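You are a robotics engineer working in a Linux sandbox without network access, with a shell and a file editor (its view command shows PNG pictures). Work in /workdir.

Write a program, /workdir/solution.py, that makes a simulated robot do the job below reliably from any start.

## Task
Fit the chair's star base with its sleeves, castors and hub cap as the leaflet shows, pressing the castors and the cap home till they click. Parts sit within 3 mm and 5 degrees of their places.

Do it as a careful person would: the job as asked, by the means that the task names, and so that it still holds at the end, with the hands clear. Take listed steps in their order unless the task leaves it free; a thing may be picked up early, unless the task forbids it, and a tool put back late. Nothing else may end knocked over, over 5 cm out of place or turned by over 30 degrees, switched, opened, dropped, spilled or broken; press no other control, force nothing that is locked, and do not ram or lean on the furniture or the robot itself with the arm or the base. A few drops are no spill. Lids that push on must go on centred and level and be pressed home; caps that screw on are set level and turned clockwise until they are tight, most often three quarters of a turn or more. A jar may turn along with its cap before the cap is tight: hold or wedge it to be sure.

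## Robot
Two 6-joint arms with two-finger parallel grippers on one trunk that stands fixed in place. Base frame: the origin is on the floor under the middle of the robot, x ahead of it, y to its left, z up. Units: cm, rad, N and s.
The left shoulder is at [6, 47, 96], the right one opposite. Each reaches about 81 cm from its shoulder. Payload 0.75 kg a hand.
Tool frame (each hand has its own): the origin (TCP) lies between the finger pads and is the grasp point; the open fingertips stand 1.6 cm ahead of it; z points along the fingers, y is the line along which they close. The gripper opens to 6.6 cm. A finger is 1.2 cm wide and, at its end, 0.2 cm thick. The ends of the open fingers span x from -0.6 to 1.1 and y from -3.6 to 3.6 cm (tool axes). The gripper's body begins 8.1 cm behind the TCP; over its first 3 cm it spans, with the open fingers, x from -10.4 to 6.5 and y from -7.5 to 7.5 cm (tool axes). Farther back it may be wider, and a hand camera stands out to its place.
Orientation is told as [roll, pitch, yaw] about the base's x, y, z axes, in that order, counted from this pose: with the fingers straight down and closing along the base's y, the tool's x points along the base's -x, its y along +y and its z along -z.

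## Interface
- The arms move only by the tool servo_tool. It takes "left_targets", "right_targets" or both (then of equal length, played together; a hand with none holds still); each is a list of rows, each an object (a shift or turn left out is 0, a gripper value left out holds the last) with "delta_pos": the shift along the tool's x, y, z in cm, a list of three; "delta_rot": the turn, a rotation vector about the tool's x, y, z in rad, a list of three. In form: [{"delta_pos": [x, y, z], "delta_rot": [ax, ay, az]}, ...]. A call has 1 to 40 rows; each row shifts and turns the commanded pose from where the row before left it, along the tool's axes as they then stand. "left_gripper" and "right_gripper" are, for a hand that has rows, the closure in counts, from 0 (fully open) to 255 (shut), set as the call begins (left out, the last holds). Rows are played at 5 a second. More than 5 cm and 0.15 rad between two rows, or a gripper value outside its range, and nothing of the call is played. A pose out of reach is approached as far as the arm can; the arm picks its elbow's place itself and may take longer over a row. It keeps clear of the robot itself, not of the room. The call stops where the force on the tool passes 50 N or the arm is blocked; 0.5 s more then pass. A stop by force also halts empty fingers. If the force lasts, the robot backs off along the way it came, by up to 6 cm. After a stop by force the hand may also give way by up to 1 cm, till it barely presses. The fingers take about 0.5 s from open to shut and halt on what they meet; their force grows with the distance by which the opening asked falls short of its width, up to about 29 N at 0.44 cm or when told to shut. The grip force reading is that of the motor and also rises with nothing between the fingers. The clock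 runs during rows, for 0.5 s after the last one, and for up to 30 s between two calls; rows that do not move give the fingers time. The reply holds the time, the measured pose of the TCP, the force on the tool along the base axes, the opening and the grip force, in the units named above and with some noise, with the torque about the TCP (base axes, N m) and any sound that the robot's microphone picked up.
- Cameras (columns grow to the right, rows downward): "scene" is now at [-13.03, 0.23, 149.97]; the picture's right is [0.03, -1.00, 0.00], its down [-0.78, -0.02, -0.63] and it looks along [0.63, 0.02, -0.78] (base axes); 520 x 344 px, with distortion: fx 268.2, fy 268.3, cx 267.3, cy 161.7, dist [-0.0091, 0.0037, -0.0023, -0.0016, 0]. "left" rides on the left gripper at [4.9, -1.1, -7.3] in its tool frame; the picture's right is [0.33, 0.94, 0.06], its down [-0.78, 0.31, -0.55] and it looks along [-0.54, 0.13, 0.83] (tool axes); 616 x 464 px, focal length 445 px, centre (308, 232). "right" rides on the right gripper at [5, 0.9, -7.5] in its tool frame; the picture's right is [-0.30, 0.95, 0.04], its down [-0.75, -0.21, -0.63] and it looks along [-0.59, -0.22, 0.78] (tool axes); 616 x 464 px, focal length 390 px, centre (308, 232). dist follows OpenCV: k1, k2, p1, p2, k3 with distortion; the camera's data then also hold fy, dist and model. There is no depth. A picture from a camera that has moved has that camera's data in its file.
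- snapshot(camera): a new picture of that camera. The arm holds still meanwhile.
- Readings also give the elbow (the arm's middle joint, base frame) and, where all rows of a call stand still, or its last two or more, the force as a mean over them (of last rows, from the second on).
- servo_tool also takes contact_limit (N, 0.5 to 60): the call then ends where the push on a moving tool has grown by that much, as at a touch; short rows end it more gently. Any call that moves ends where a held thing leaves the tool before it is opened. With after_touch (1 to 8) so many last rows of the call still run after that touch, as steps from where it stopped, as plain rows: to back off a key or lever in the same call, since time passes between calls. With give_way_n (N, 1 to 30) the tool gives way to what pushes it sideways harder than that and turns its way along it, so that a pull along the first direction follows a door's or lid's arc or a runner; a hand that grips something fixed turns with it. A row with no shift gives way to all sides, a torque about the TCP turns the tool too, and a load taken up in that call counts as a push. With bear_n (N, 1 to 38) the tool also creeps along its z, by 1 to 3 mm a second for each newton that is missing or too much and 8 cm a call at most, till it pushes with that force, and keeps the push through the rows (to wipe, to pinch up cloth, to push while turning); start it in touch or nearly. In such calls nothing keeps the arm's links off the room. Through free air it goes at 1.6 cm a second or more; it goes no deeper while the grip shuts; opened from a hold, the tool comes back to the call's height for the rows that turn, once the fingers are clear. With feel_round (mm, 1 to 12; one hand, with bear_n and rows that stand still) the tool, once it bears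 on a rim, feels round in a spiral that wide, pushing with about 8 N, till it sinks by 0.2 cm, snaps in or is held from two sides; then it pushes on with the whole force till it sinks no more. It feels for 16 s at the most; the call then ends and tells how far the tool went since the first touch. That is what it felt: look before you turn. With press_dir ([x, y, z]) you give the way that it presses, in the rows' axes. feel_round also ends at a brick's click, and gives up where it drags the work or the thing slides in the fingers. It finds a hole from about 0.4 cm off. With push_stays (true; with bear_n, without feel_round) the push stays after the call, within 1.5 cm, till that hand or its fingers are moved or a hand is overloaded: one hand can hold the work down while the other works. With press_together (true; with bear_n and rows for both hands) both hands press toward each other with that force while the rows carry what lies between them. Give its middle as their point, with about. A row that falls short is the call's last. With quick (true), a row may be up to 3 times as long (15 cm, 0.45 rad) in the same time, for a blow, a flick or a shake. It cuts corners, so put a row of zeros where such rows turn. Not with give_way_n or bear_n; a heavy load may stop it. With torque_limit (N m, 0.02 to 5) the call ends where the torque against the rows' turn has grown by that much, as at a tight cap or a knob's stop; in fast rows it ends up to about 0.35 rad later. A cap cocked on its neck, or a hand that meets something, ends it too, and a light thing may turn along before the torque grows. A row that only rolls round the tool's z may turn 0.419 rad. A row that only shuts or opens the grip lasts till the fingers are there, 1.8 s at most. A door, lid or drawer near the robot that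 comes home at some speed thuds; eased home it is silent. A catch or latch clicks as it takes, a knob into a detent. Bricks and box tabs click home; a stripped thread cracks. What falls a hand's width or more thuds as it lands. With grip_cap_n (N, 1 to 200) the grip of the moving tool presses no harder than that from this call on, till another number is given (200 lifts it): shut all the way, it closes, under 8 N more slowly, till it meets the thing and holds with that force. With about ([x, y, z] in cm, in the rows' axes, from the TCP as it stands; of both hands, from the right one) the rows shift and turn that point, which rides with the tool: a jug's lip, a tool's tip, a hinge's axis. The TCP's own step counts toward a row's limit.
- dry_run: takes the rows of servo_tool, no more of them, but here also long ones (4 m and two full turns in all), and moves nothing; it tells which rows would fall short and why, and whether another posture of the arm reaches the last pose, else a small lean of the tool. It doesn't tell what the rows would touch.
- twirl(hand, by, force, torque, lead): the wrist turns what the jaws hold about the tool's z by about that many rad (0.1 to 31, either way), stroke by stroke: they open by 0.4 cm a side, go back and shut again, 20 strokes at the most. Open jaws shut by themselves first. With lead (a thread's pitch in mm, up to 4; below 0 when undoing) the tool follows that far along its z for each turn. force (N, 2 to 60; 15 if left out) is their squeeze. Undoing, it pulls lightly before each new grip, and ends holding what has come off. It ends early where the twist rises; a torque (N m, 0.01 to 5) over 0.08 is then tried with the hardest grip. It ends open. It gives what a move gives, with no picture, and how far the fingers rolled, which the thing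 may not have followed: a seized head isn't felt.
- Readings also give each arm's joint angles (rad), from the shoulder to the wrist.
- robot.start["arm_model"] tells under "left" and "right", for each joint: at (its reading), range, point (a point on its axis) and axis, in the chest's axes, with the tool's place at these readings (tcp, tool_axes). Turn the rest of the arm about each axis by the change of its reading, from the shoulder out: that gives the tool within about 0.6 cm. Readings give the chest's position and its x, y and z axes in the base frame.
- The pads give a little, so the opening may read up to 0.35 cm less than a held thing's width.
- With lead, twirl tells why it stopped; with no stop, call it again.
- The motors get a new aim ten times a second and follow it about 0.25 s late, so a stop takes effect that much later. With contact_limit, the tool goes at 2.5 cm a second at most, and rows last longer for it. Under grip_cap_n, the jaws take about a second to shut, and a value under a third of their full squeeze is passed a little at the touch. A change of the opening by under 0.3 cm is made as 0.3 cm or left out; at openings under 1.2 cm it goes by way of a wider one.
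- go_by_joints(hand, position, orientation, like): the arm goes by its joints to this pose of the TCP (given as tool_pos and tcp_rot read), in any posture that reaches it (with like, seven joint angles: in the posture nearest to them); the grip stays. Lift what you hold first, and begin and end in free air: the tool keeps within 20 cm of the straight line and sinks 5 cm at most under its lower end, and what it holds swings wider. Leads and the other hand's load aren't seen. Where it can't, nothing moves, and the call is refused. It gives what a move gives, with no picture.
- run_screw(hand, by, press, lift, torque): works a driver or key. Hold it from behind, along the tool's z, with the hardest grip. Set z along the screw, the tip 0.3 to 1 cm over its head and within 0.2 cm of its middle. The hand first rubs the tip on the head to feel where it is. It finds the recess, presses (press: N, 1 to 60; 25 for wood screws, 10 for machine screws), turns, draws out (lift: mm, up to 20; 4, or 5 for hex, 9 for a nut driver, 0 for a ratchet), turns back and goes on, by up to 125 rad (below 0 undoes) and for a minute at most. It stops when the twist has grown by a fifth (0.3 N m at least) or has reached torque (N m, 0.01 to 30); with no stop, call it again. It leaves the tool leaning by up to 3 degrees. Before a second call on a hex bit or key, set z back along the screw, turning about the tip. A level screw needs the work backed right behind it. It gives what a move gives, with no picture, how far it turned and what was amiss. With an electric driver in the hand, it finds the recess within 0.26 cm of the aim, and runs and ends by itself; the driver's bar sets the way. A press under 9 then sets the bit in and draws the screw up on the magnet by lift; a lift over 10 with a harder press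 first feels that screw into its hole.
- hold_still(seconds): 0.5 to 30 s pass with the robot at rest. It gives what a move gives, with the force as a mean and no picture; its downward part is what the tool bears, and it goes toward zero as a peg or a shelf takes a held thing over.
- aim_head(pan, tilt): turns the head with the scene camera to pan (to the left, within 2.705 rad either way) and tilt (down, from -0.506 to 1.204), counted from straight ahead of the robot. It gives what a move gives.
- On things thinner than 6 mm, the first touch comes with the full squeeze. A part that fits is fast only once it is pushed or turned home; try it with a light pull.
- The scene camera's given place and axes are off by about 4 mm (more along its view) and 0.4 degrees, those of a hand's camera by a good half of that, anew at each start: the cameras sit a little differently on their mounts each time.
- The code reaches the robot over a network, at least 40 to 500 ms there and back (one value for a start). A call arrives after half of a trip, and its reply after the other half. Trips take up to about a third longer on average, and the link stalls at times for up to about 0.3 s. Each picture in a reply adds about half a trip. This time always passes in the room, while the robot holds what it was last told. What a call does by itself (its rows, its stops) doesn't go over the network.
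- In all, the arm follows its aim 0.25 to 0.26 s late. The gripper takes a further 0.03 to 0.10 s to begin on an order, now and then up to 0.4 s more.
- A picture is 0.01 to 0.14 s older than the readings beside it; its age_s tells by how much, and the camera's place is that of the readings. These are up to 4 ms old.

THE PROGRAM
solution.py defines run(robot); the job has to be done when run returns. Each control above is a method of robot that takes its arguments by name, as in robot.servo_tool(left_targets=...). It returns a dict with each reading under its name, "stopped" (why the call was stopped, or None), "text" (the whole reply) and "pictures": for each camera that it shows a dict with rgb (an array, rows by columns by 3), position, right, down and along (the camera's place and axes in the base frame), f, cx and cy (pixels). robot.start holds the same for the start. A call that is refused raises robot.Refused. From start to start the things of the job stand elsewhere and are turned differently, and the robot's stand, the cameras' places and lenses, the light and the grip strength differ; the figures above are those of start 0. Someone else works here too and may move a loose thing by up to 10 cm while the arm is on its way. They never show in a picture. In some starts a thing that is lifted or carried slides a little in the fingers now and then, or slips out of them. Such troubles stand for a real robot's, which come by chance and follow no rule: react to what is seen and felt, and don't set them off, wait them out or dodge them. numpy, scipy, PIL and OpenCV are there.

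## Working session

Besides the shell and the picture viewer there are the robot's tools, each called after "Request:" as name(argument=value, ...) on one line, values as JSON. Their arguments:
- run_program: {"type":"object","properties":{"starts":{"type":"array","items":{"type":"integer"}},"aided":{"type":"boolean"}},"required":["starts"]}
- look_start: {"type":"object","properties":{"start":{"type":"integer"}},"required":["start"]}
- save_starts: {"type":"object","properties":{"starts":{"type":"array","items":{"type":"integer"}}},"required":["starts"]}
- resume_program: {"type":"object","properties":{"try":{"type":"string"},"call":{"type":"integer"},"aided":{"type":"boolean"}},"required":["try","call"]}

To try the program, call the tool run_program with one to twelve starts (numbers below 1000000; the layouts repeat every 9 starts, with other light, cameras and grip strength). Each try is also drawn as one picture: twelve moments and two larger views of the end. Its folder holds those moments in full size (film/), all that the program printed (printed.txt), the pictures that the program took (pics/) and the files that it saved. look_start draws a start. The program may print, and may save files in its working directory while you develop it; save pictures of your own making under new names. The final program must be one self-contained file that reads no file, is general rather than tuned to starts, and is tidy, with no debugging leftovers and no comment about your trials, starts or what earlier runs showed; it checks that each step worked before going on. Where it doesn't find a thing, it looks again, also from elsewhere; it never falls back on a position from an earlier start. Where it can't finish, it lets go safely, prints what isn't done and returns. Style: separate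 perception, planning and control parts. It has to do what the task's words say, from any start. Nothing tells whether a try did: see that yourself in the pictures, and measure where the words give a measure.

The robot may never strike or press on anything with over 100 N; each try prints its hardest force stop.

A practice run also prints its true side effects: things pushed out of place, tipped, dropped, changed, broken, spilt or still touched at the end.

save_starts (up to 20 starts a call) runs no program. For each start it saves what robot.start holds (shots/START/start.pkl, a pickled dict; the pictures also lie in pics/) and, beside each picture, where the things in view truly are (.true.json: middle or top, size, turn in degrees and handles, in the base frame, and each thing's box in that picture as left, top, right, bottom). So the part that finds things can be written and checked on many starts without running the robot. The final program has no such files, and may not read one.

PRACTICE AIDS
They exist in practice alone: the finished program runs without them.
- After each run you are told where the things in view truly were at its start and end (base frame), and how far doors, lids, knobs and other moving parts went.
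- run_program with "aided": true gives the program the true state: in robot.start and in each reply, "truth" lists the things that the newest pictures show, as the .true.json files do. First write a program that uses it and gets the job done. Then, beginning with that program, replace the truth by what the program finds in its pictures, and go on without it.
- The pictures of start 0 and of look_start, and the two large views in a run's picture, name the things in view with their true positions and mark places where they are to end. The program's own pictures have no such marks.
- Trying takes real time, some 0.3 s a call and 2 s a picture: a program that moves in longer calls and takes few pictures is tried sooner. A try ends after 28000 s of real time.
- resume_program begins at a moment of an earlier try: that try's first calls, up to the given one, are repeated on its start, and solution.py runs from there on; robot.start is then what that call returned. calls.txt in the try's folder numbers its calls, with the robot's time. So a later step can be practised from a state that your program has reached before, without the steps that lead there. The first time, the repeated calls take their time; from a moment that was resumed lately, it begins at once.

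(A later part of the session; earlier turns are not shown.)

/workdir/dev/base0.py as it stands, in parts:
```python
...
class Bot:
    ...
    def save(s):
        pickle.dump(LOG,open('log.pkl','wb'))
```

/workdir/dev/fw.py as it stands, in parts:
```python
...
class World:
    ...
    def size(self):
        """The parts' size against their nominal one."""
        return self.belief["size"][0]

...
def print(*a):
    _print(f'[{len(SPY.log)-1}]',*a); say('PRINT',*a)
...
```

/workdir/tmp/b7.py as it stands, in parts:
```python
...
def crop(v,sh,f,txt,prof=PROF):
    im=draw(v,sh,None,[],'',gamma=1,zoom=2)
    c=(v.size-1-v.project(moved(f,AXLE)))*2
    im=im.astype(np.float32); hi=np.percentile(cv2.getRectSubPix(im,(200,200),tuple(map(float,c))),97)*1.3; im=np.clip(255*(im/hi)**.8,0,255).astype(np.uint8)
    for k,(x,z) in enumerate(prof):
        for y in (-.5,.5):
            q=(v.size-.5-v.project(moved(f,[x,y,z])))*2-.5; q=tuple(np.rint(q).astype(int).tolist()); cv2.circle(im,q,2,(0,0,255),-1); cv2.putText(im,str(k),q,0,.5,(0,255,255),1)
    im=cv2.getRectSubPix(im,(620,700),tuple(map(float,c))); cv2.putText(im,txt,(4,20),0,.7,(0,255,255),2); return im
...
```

View /workdir/tmp/ends026.png

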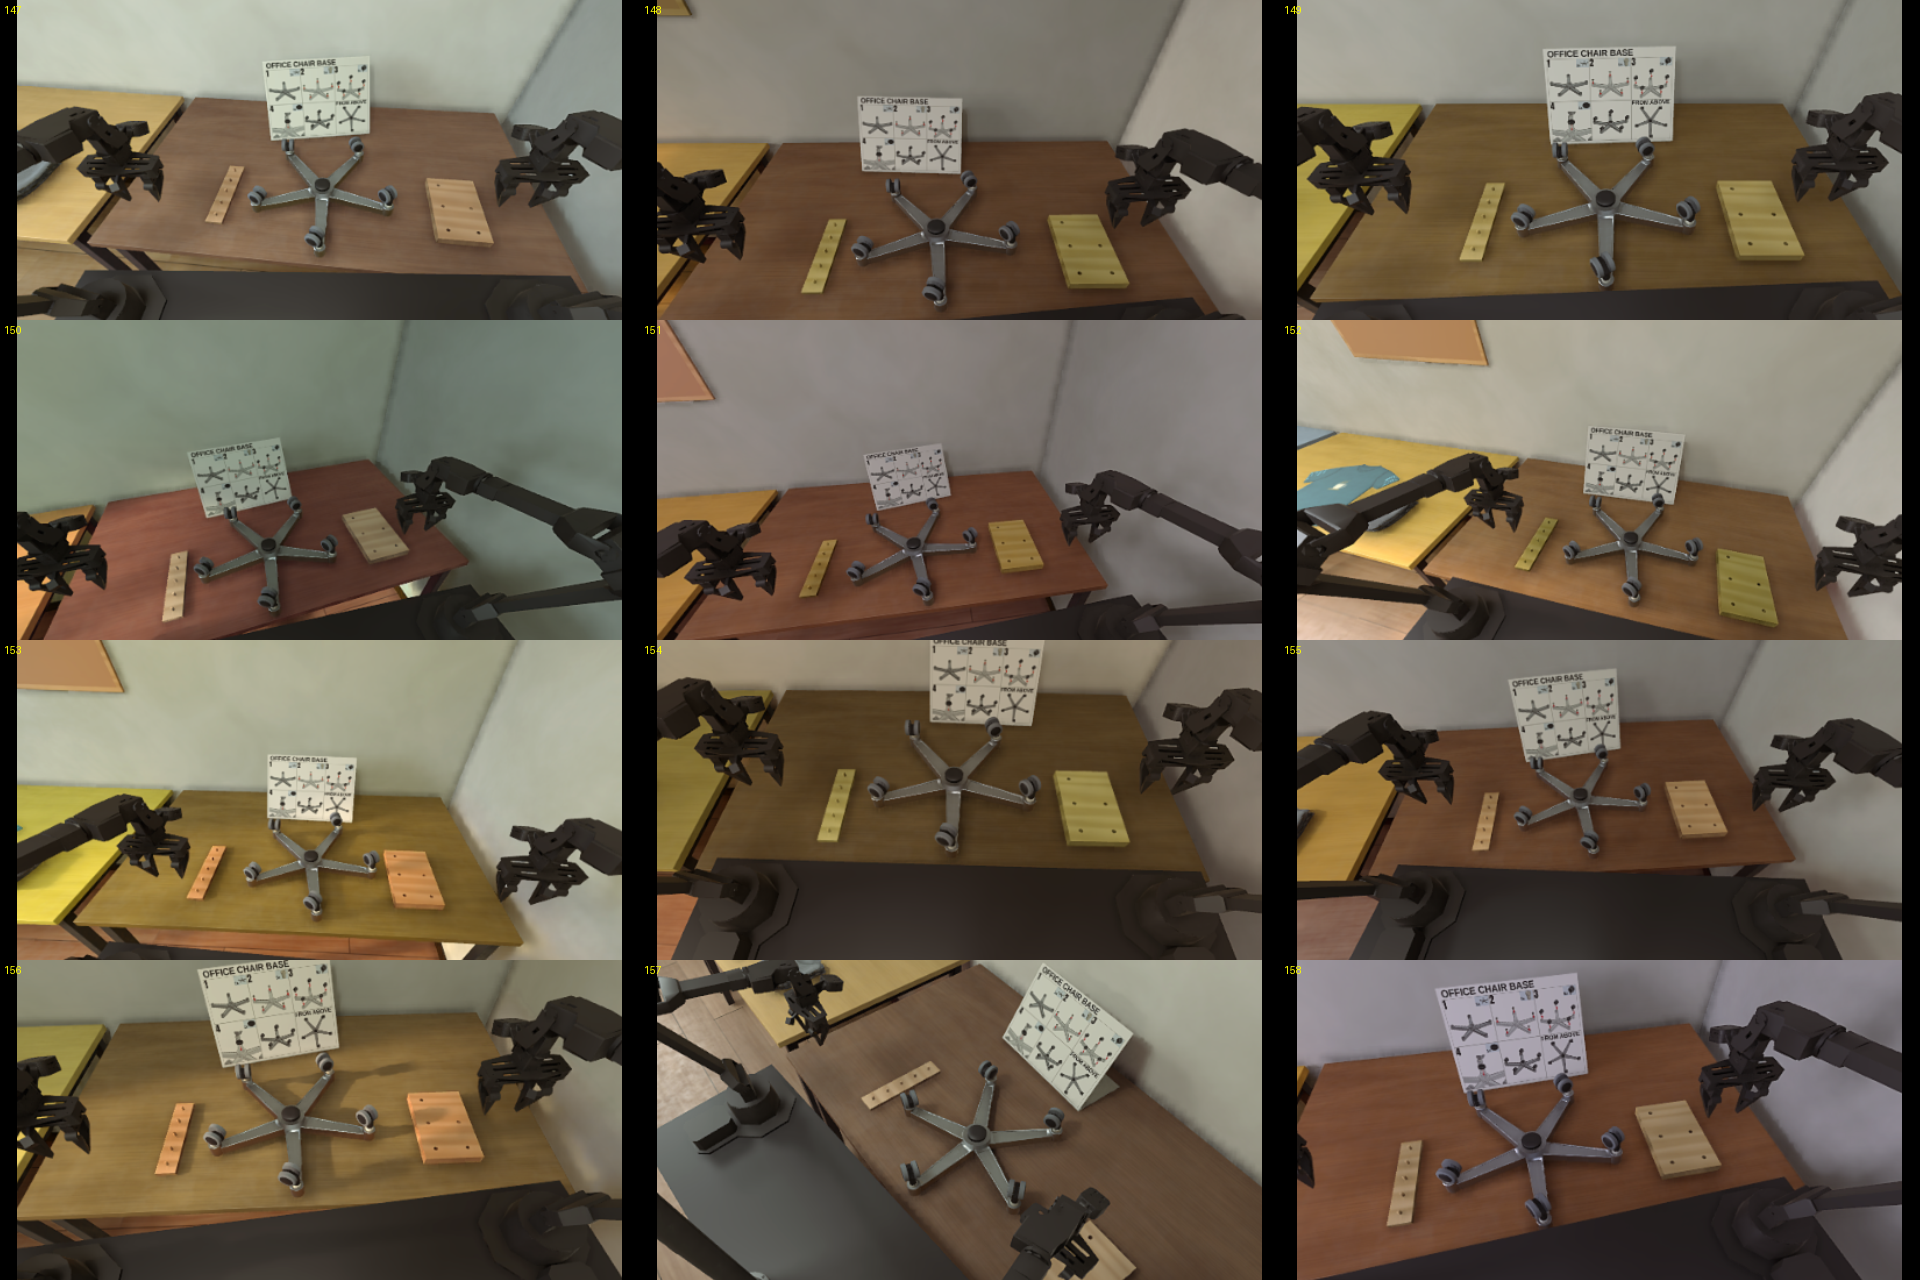

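```bash
cd /workdir && python3 - <<'E'
import glob,re
from PIL import Image, ImageDraw
r='runs/026_start158'
snaps=[int(l.split()[0]) for l in open(r+'/calls.txt') if 'snapshot' in l]
pics=sorted(glob.glob(r+'/pics/*.png'))[3:]
m=dict(zip(snaps,pics))
want=[c for c in snaps if 76<=c<=82][:2]+[122,124,126,128]
M=Image.new('RGB',(3*616,2*464))
for i,c in enumerate(want):
    im=Image.open(m[c]).convert('RGB'); ImageDraw.Draw(im).text((4,4),f'call {c}',fill='yellow'); M.paste(im,(i%3*616,i//3*464))
M.resize((1500,753)).save('tmp/m1.png'); print(want)
for s in range(147,159):
    L=[l.split()[-1] for l in open(f'runs/026_start{s}/calls.txt') if l.strip()]
    print(s,{k:L.count(k) for k in set(L)})
E
```

```text
[77, 79, 122, 124, 126, 128]
147 {'go_by_joints': 2, 'snapshot': 135, 'servo_tool': 288}
148 {'go_by_joints': 2, 'snapshot': 128, 'servo_tool': 303}
149 {'go_by_joints': 2, 'snapshot': 127, 'servo_tool': 280}
150 {'go_by_joints': 2, 'snapshot': 131, 'servo_tool': 307}
151 {'go_by_joints': 2, 'snapshot': 127, 'servo_tool': 294}
152 {'go_by_joints': 2, 'snapshot': 128, 'servo_tool': 297}
153 {'go_by_joints': 2, 'snapshot': 129, 'servo_tool': 279}
154 {'go_by_joints': 2, 'snapshot': 132, 'servo_tool': 310}
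155 {'go_by_joints': 2, 'snapshot': 129, 'servo_tool': 293}
156 {'go_by_joints': 2, 'snapshot': 129, 'servo_tool': 287}
157 {'go_by_joints': 2, 'snapshot': 127, 'servo_tool': 294}
158 {'go_by_joints': 2, 'snapshot': 135, 'servo_tool': 306}
```

View /workdir/tmp/m1.png

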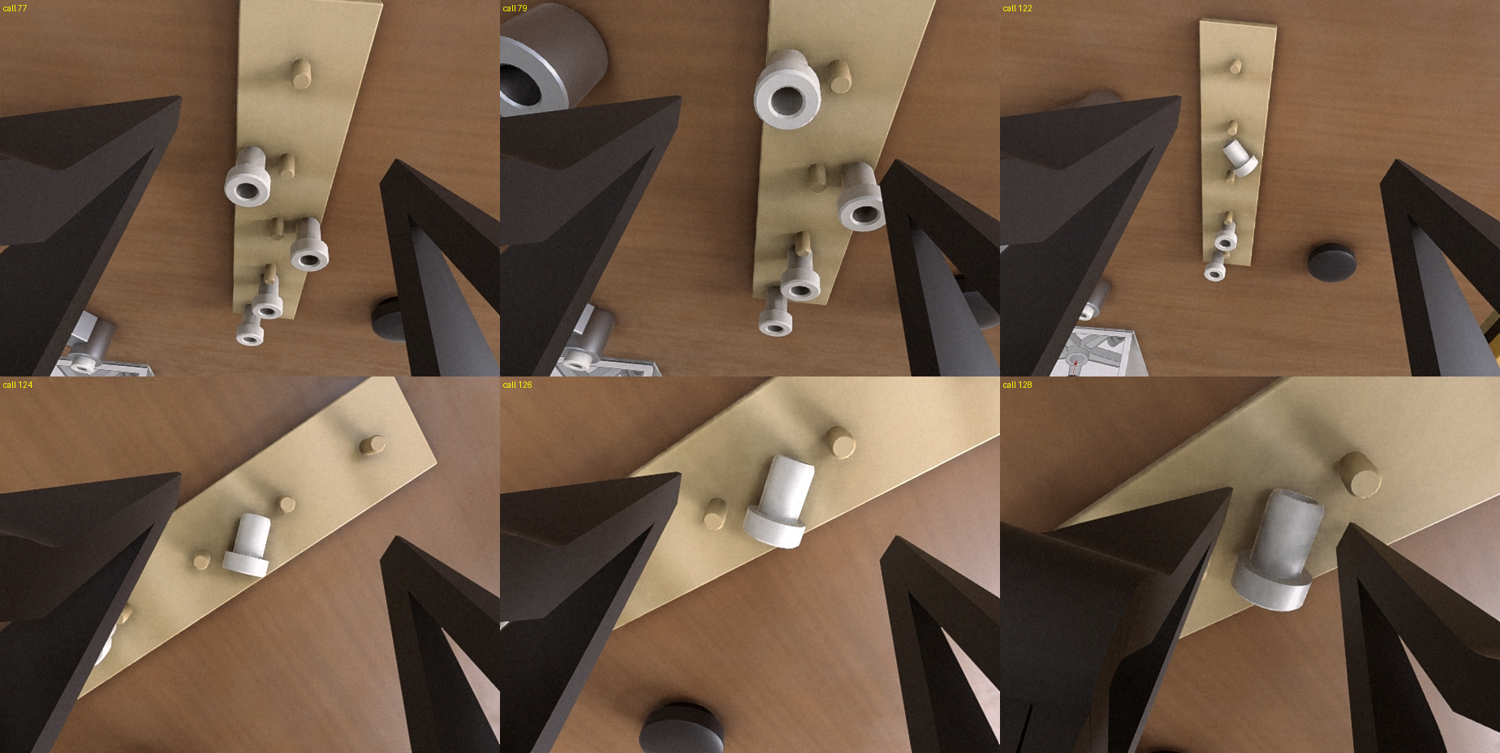

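```bash
cd /workdir && python3 - <<'E'
import glob,re
from PIL import Image, ImageDraw
r='runs/026_start158'
snaps=[int(l.split()[0]) for l in open(r+'/calls.txt') if 'snapshot' in l]
pics=sorted(glob.glob(r+'/pics/*.png'))[3:]
m=dict(zip(snaps,pics))
want=[c for c in snaps if 80<=c<=119 and 'left' in m[c]]
items=[(f'call {c}',Image.open(m[c]).convert('RGB')) for c in want]
items+=[('film 214 s',Image.open(r+'/film/05_214s.png').convert('RGB').crop((40,130,240,280)).resize((616,464)))]
n=len(items); M=Image.new('RGB',(4*616,(n+3)//4*464))
for i,(c,im) in enumerate(items):
    ImageDraw.Draw(im).text((4,4),c,fill='yellow',font_size=24); M.paste(im,(i%4*616,i//4*464))
M.resize((1600,int(M.size[1]*1600/M.size[0]))).save('tmp/m1.png'); print(want)
E
sed -n 76,110p runs/026_start158/calls.txt | tr '\n' ';'
```

```text
[81, 84, 86, 89, 92, 97, 99, 112, 117, 119]
76 163.7 s servo_tool;77 163.8 s snapshot;78 167.3 s servo_tool;79 167.4 s snapshot;80 169.6 s servo_tool;81 169.7 s snapshot;82 171.6 s servo_tool;83 173.8 s servo_tool;84 173.9 s snapshot;85 177.5 s servo_tool;86 177.6 s snapshot;87 179.2 s servo_tool;88 180.8 s servo_tool;89 180.9 s snapshot;90 183.3 s servo_tool;91 185.7 s servo_tool;92 185.8 s snapshot;93 187.7 s servo_tool;94 189.1 s servo_tool;95 191.3 s servo_tool;96 193.2 s servo_tool;97 193.2 s snapshot;98 197.5 s servo_tool;99 197.6 s snapshot;100 201.8 s servo_tool;101 201.9 s snapshot;102 206.6 s servo_tool;103 208.6 s servo_tool;104 212.0 s servo_tool;105 214.2 s servo_tool;106 215.9 s servo_tool;107 219.4 s servo_tool;108 220.8 s servo_tool;109 223.2 s servo_tool;110 225.6 s servo_tool;
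```

View /workdir/tmp/m1.png

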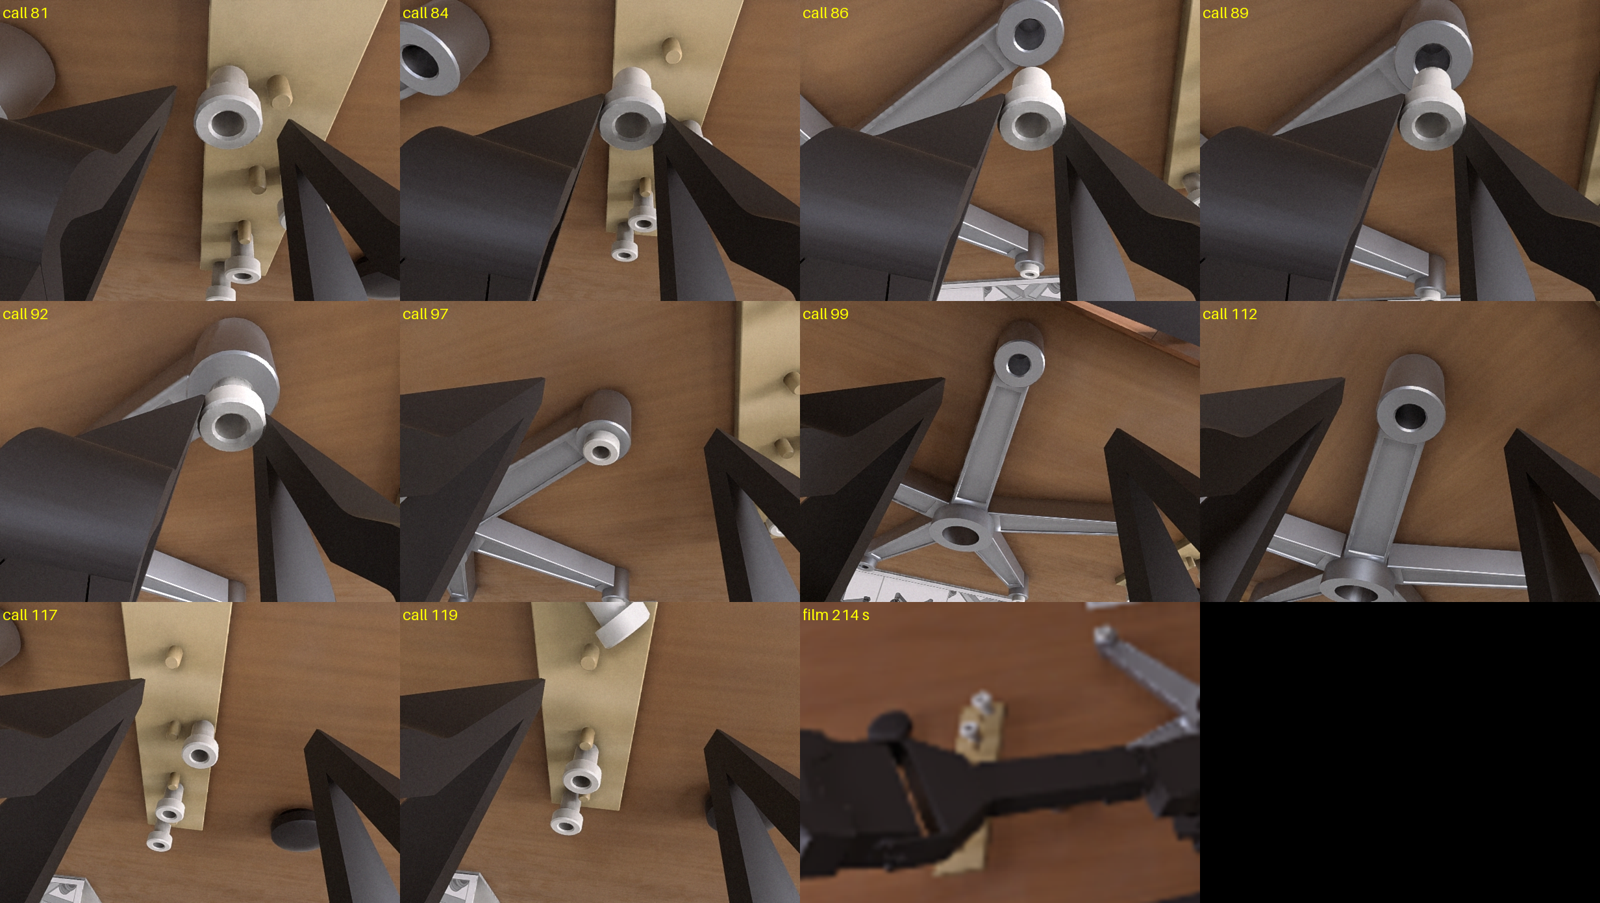

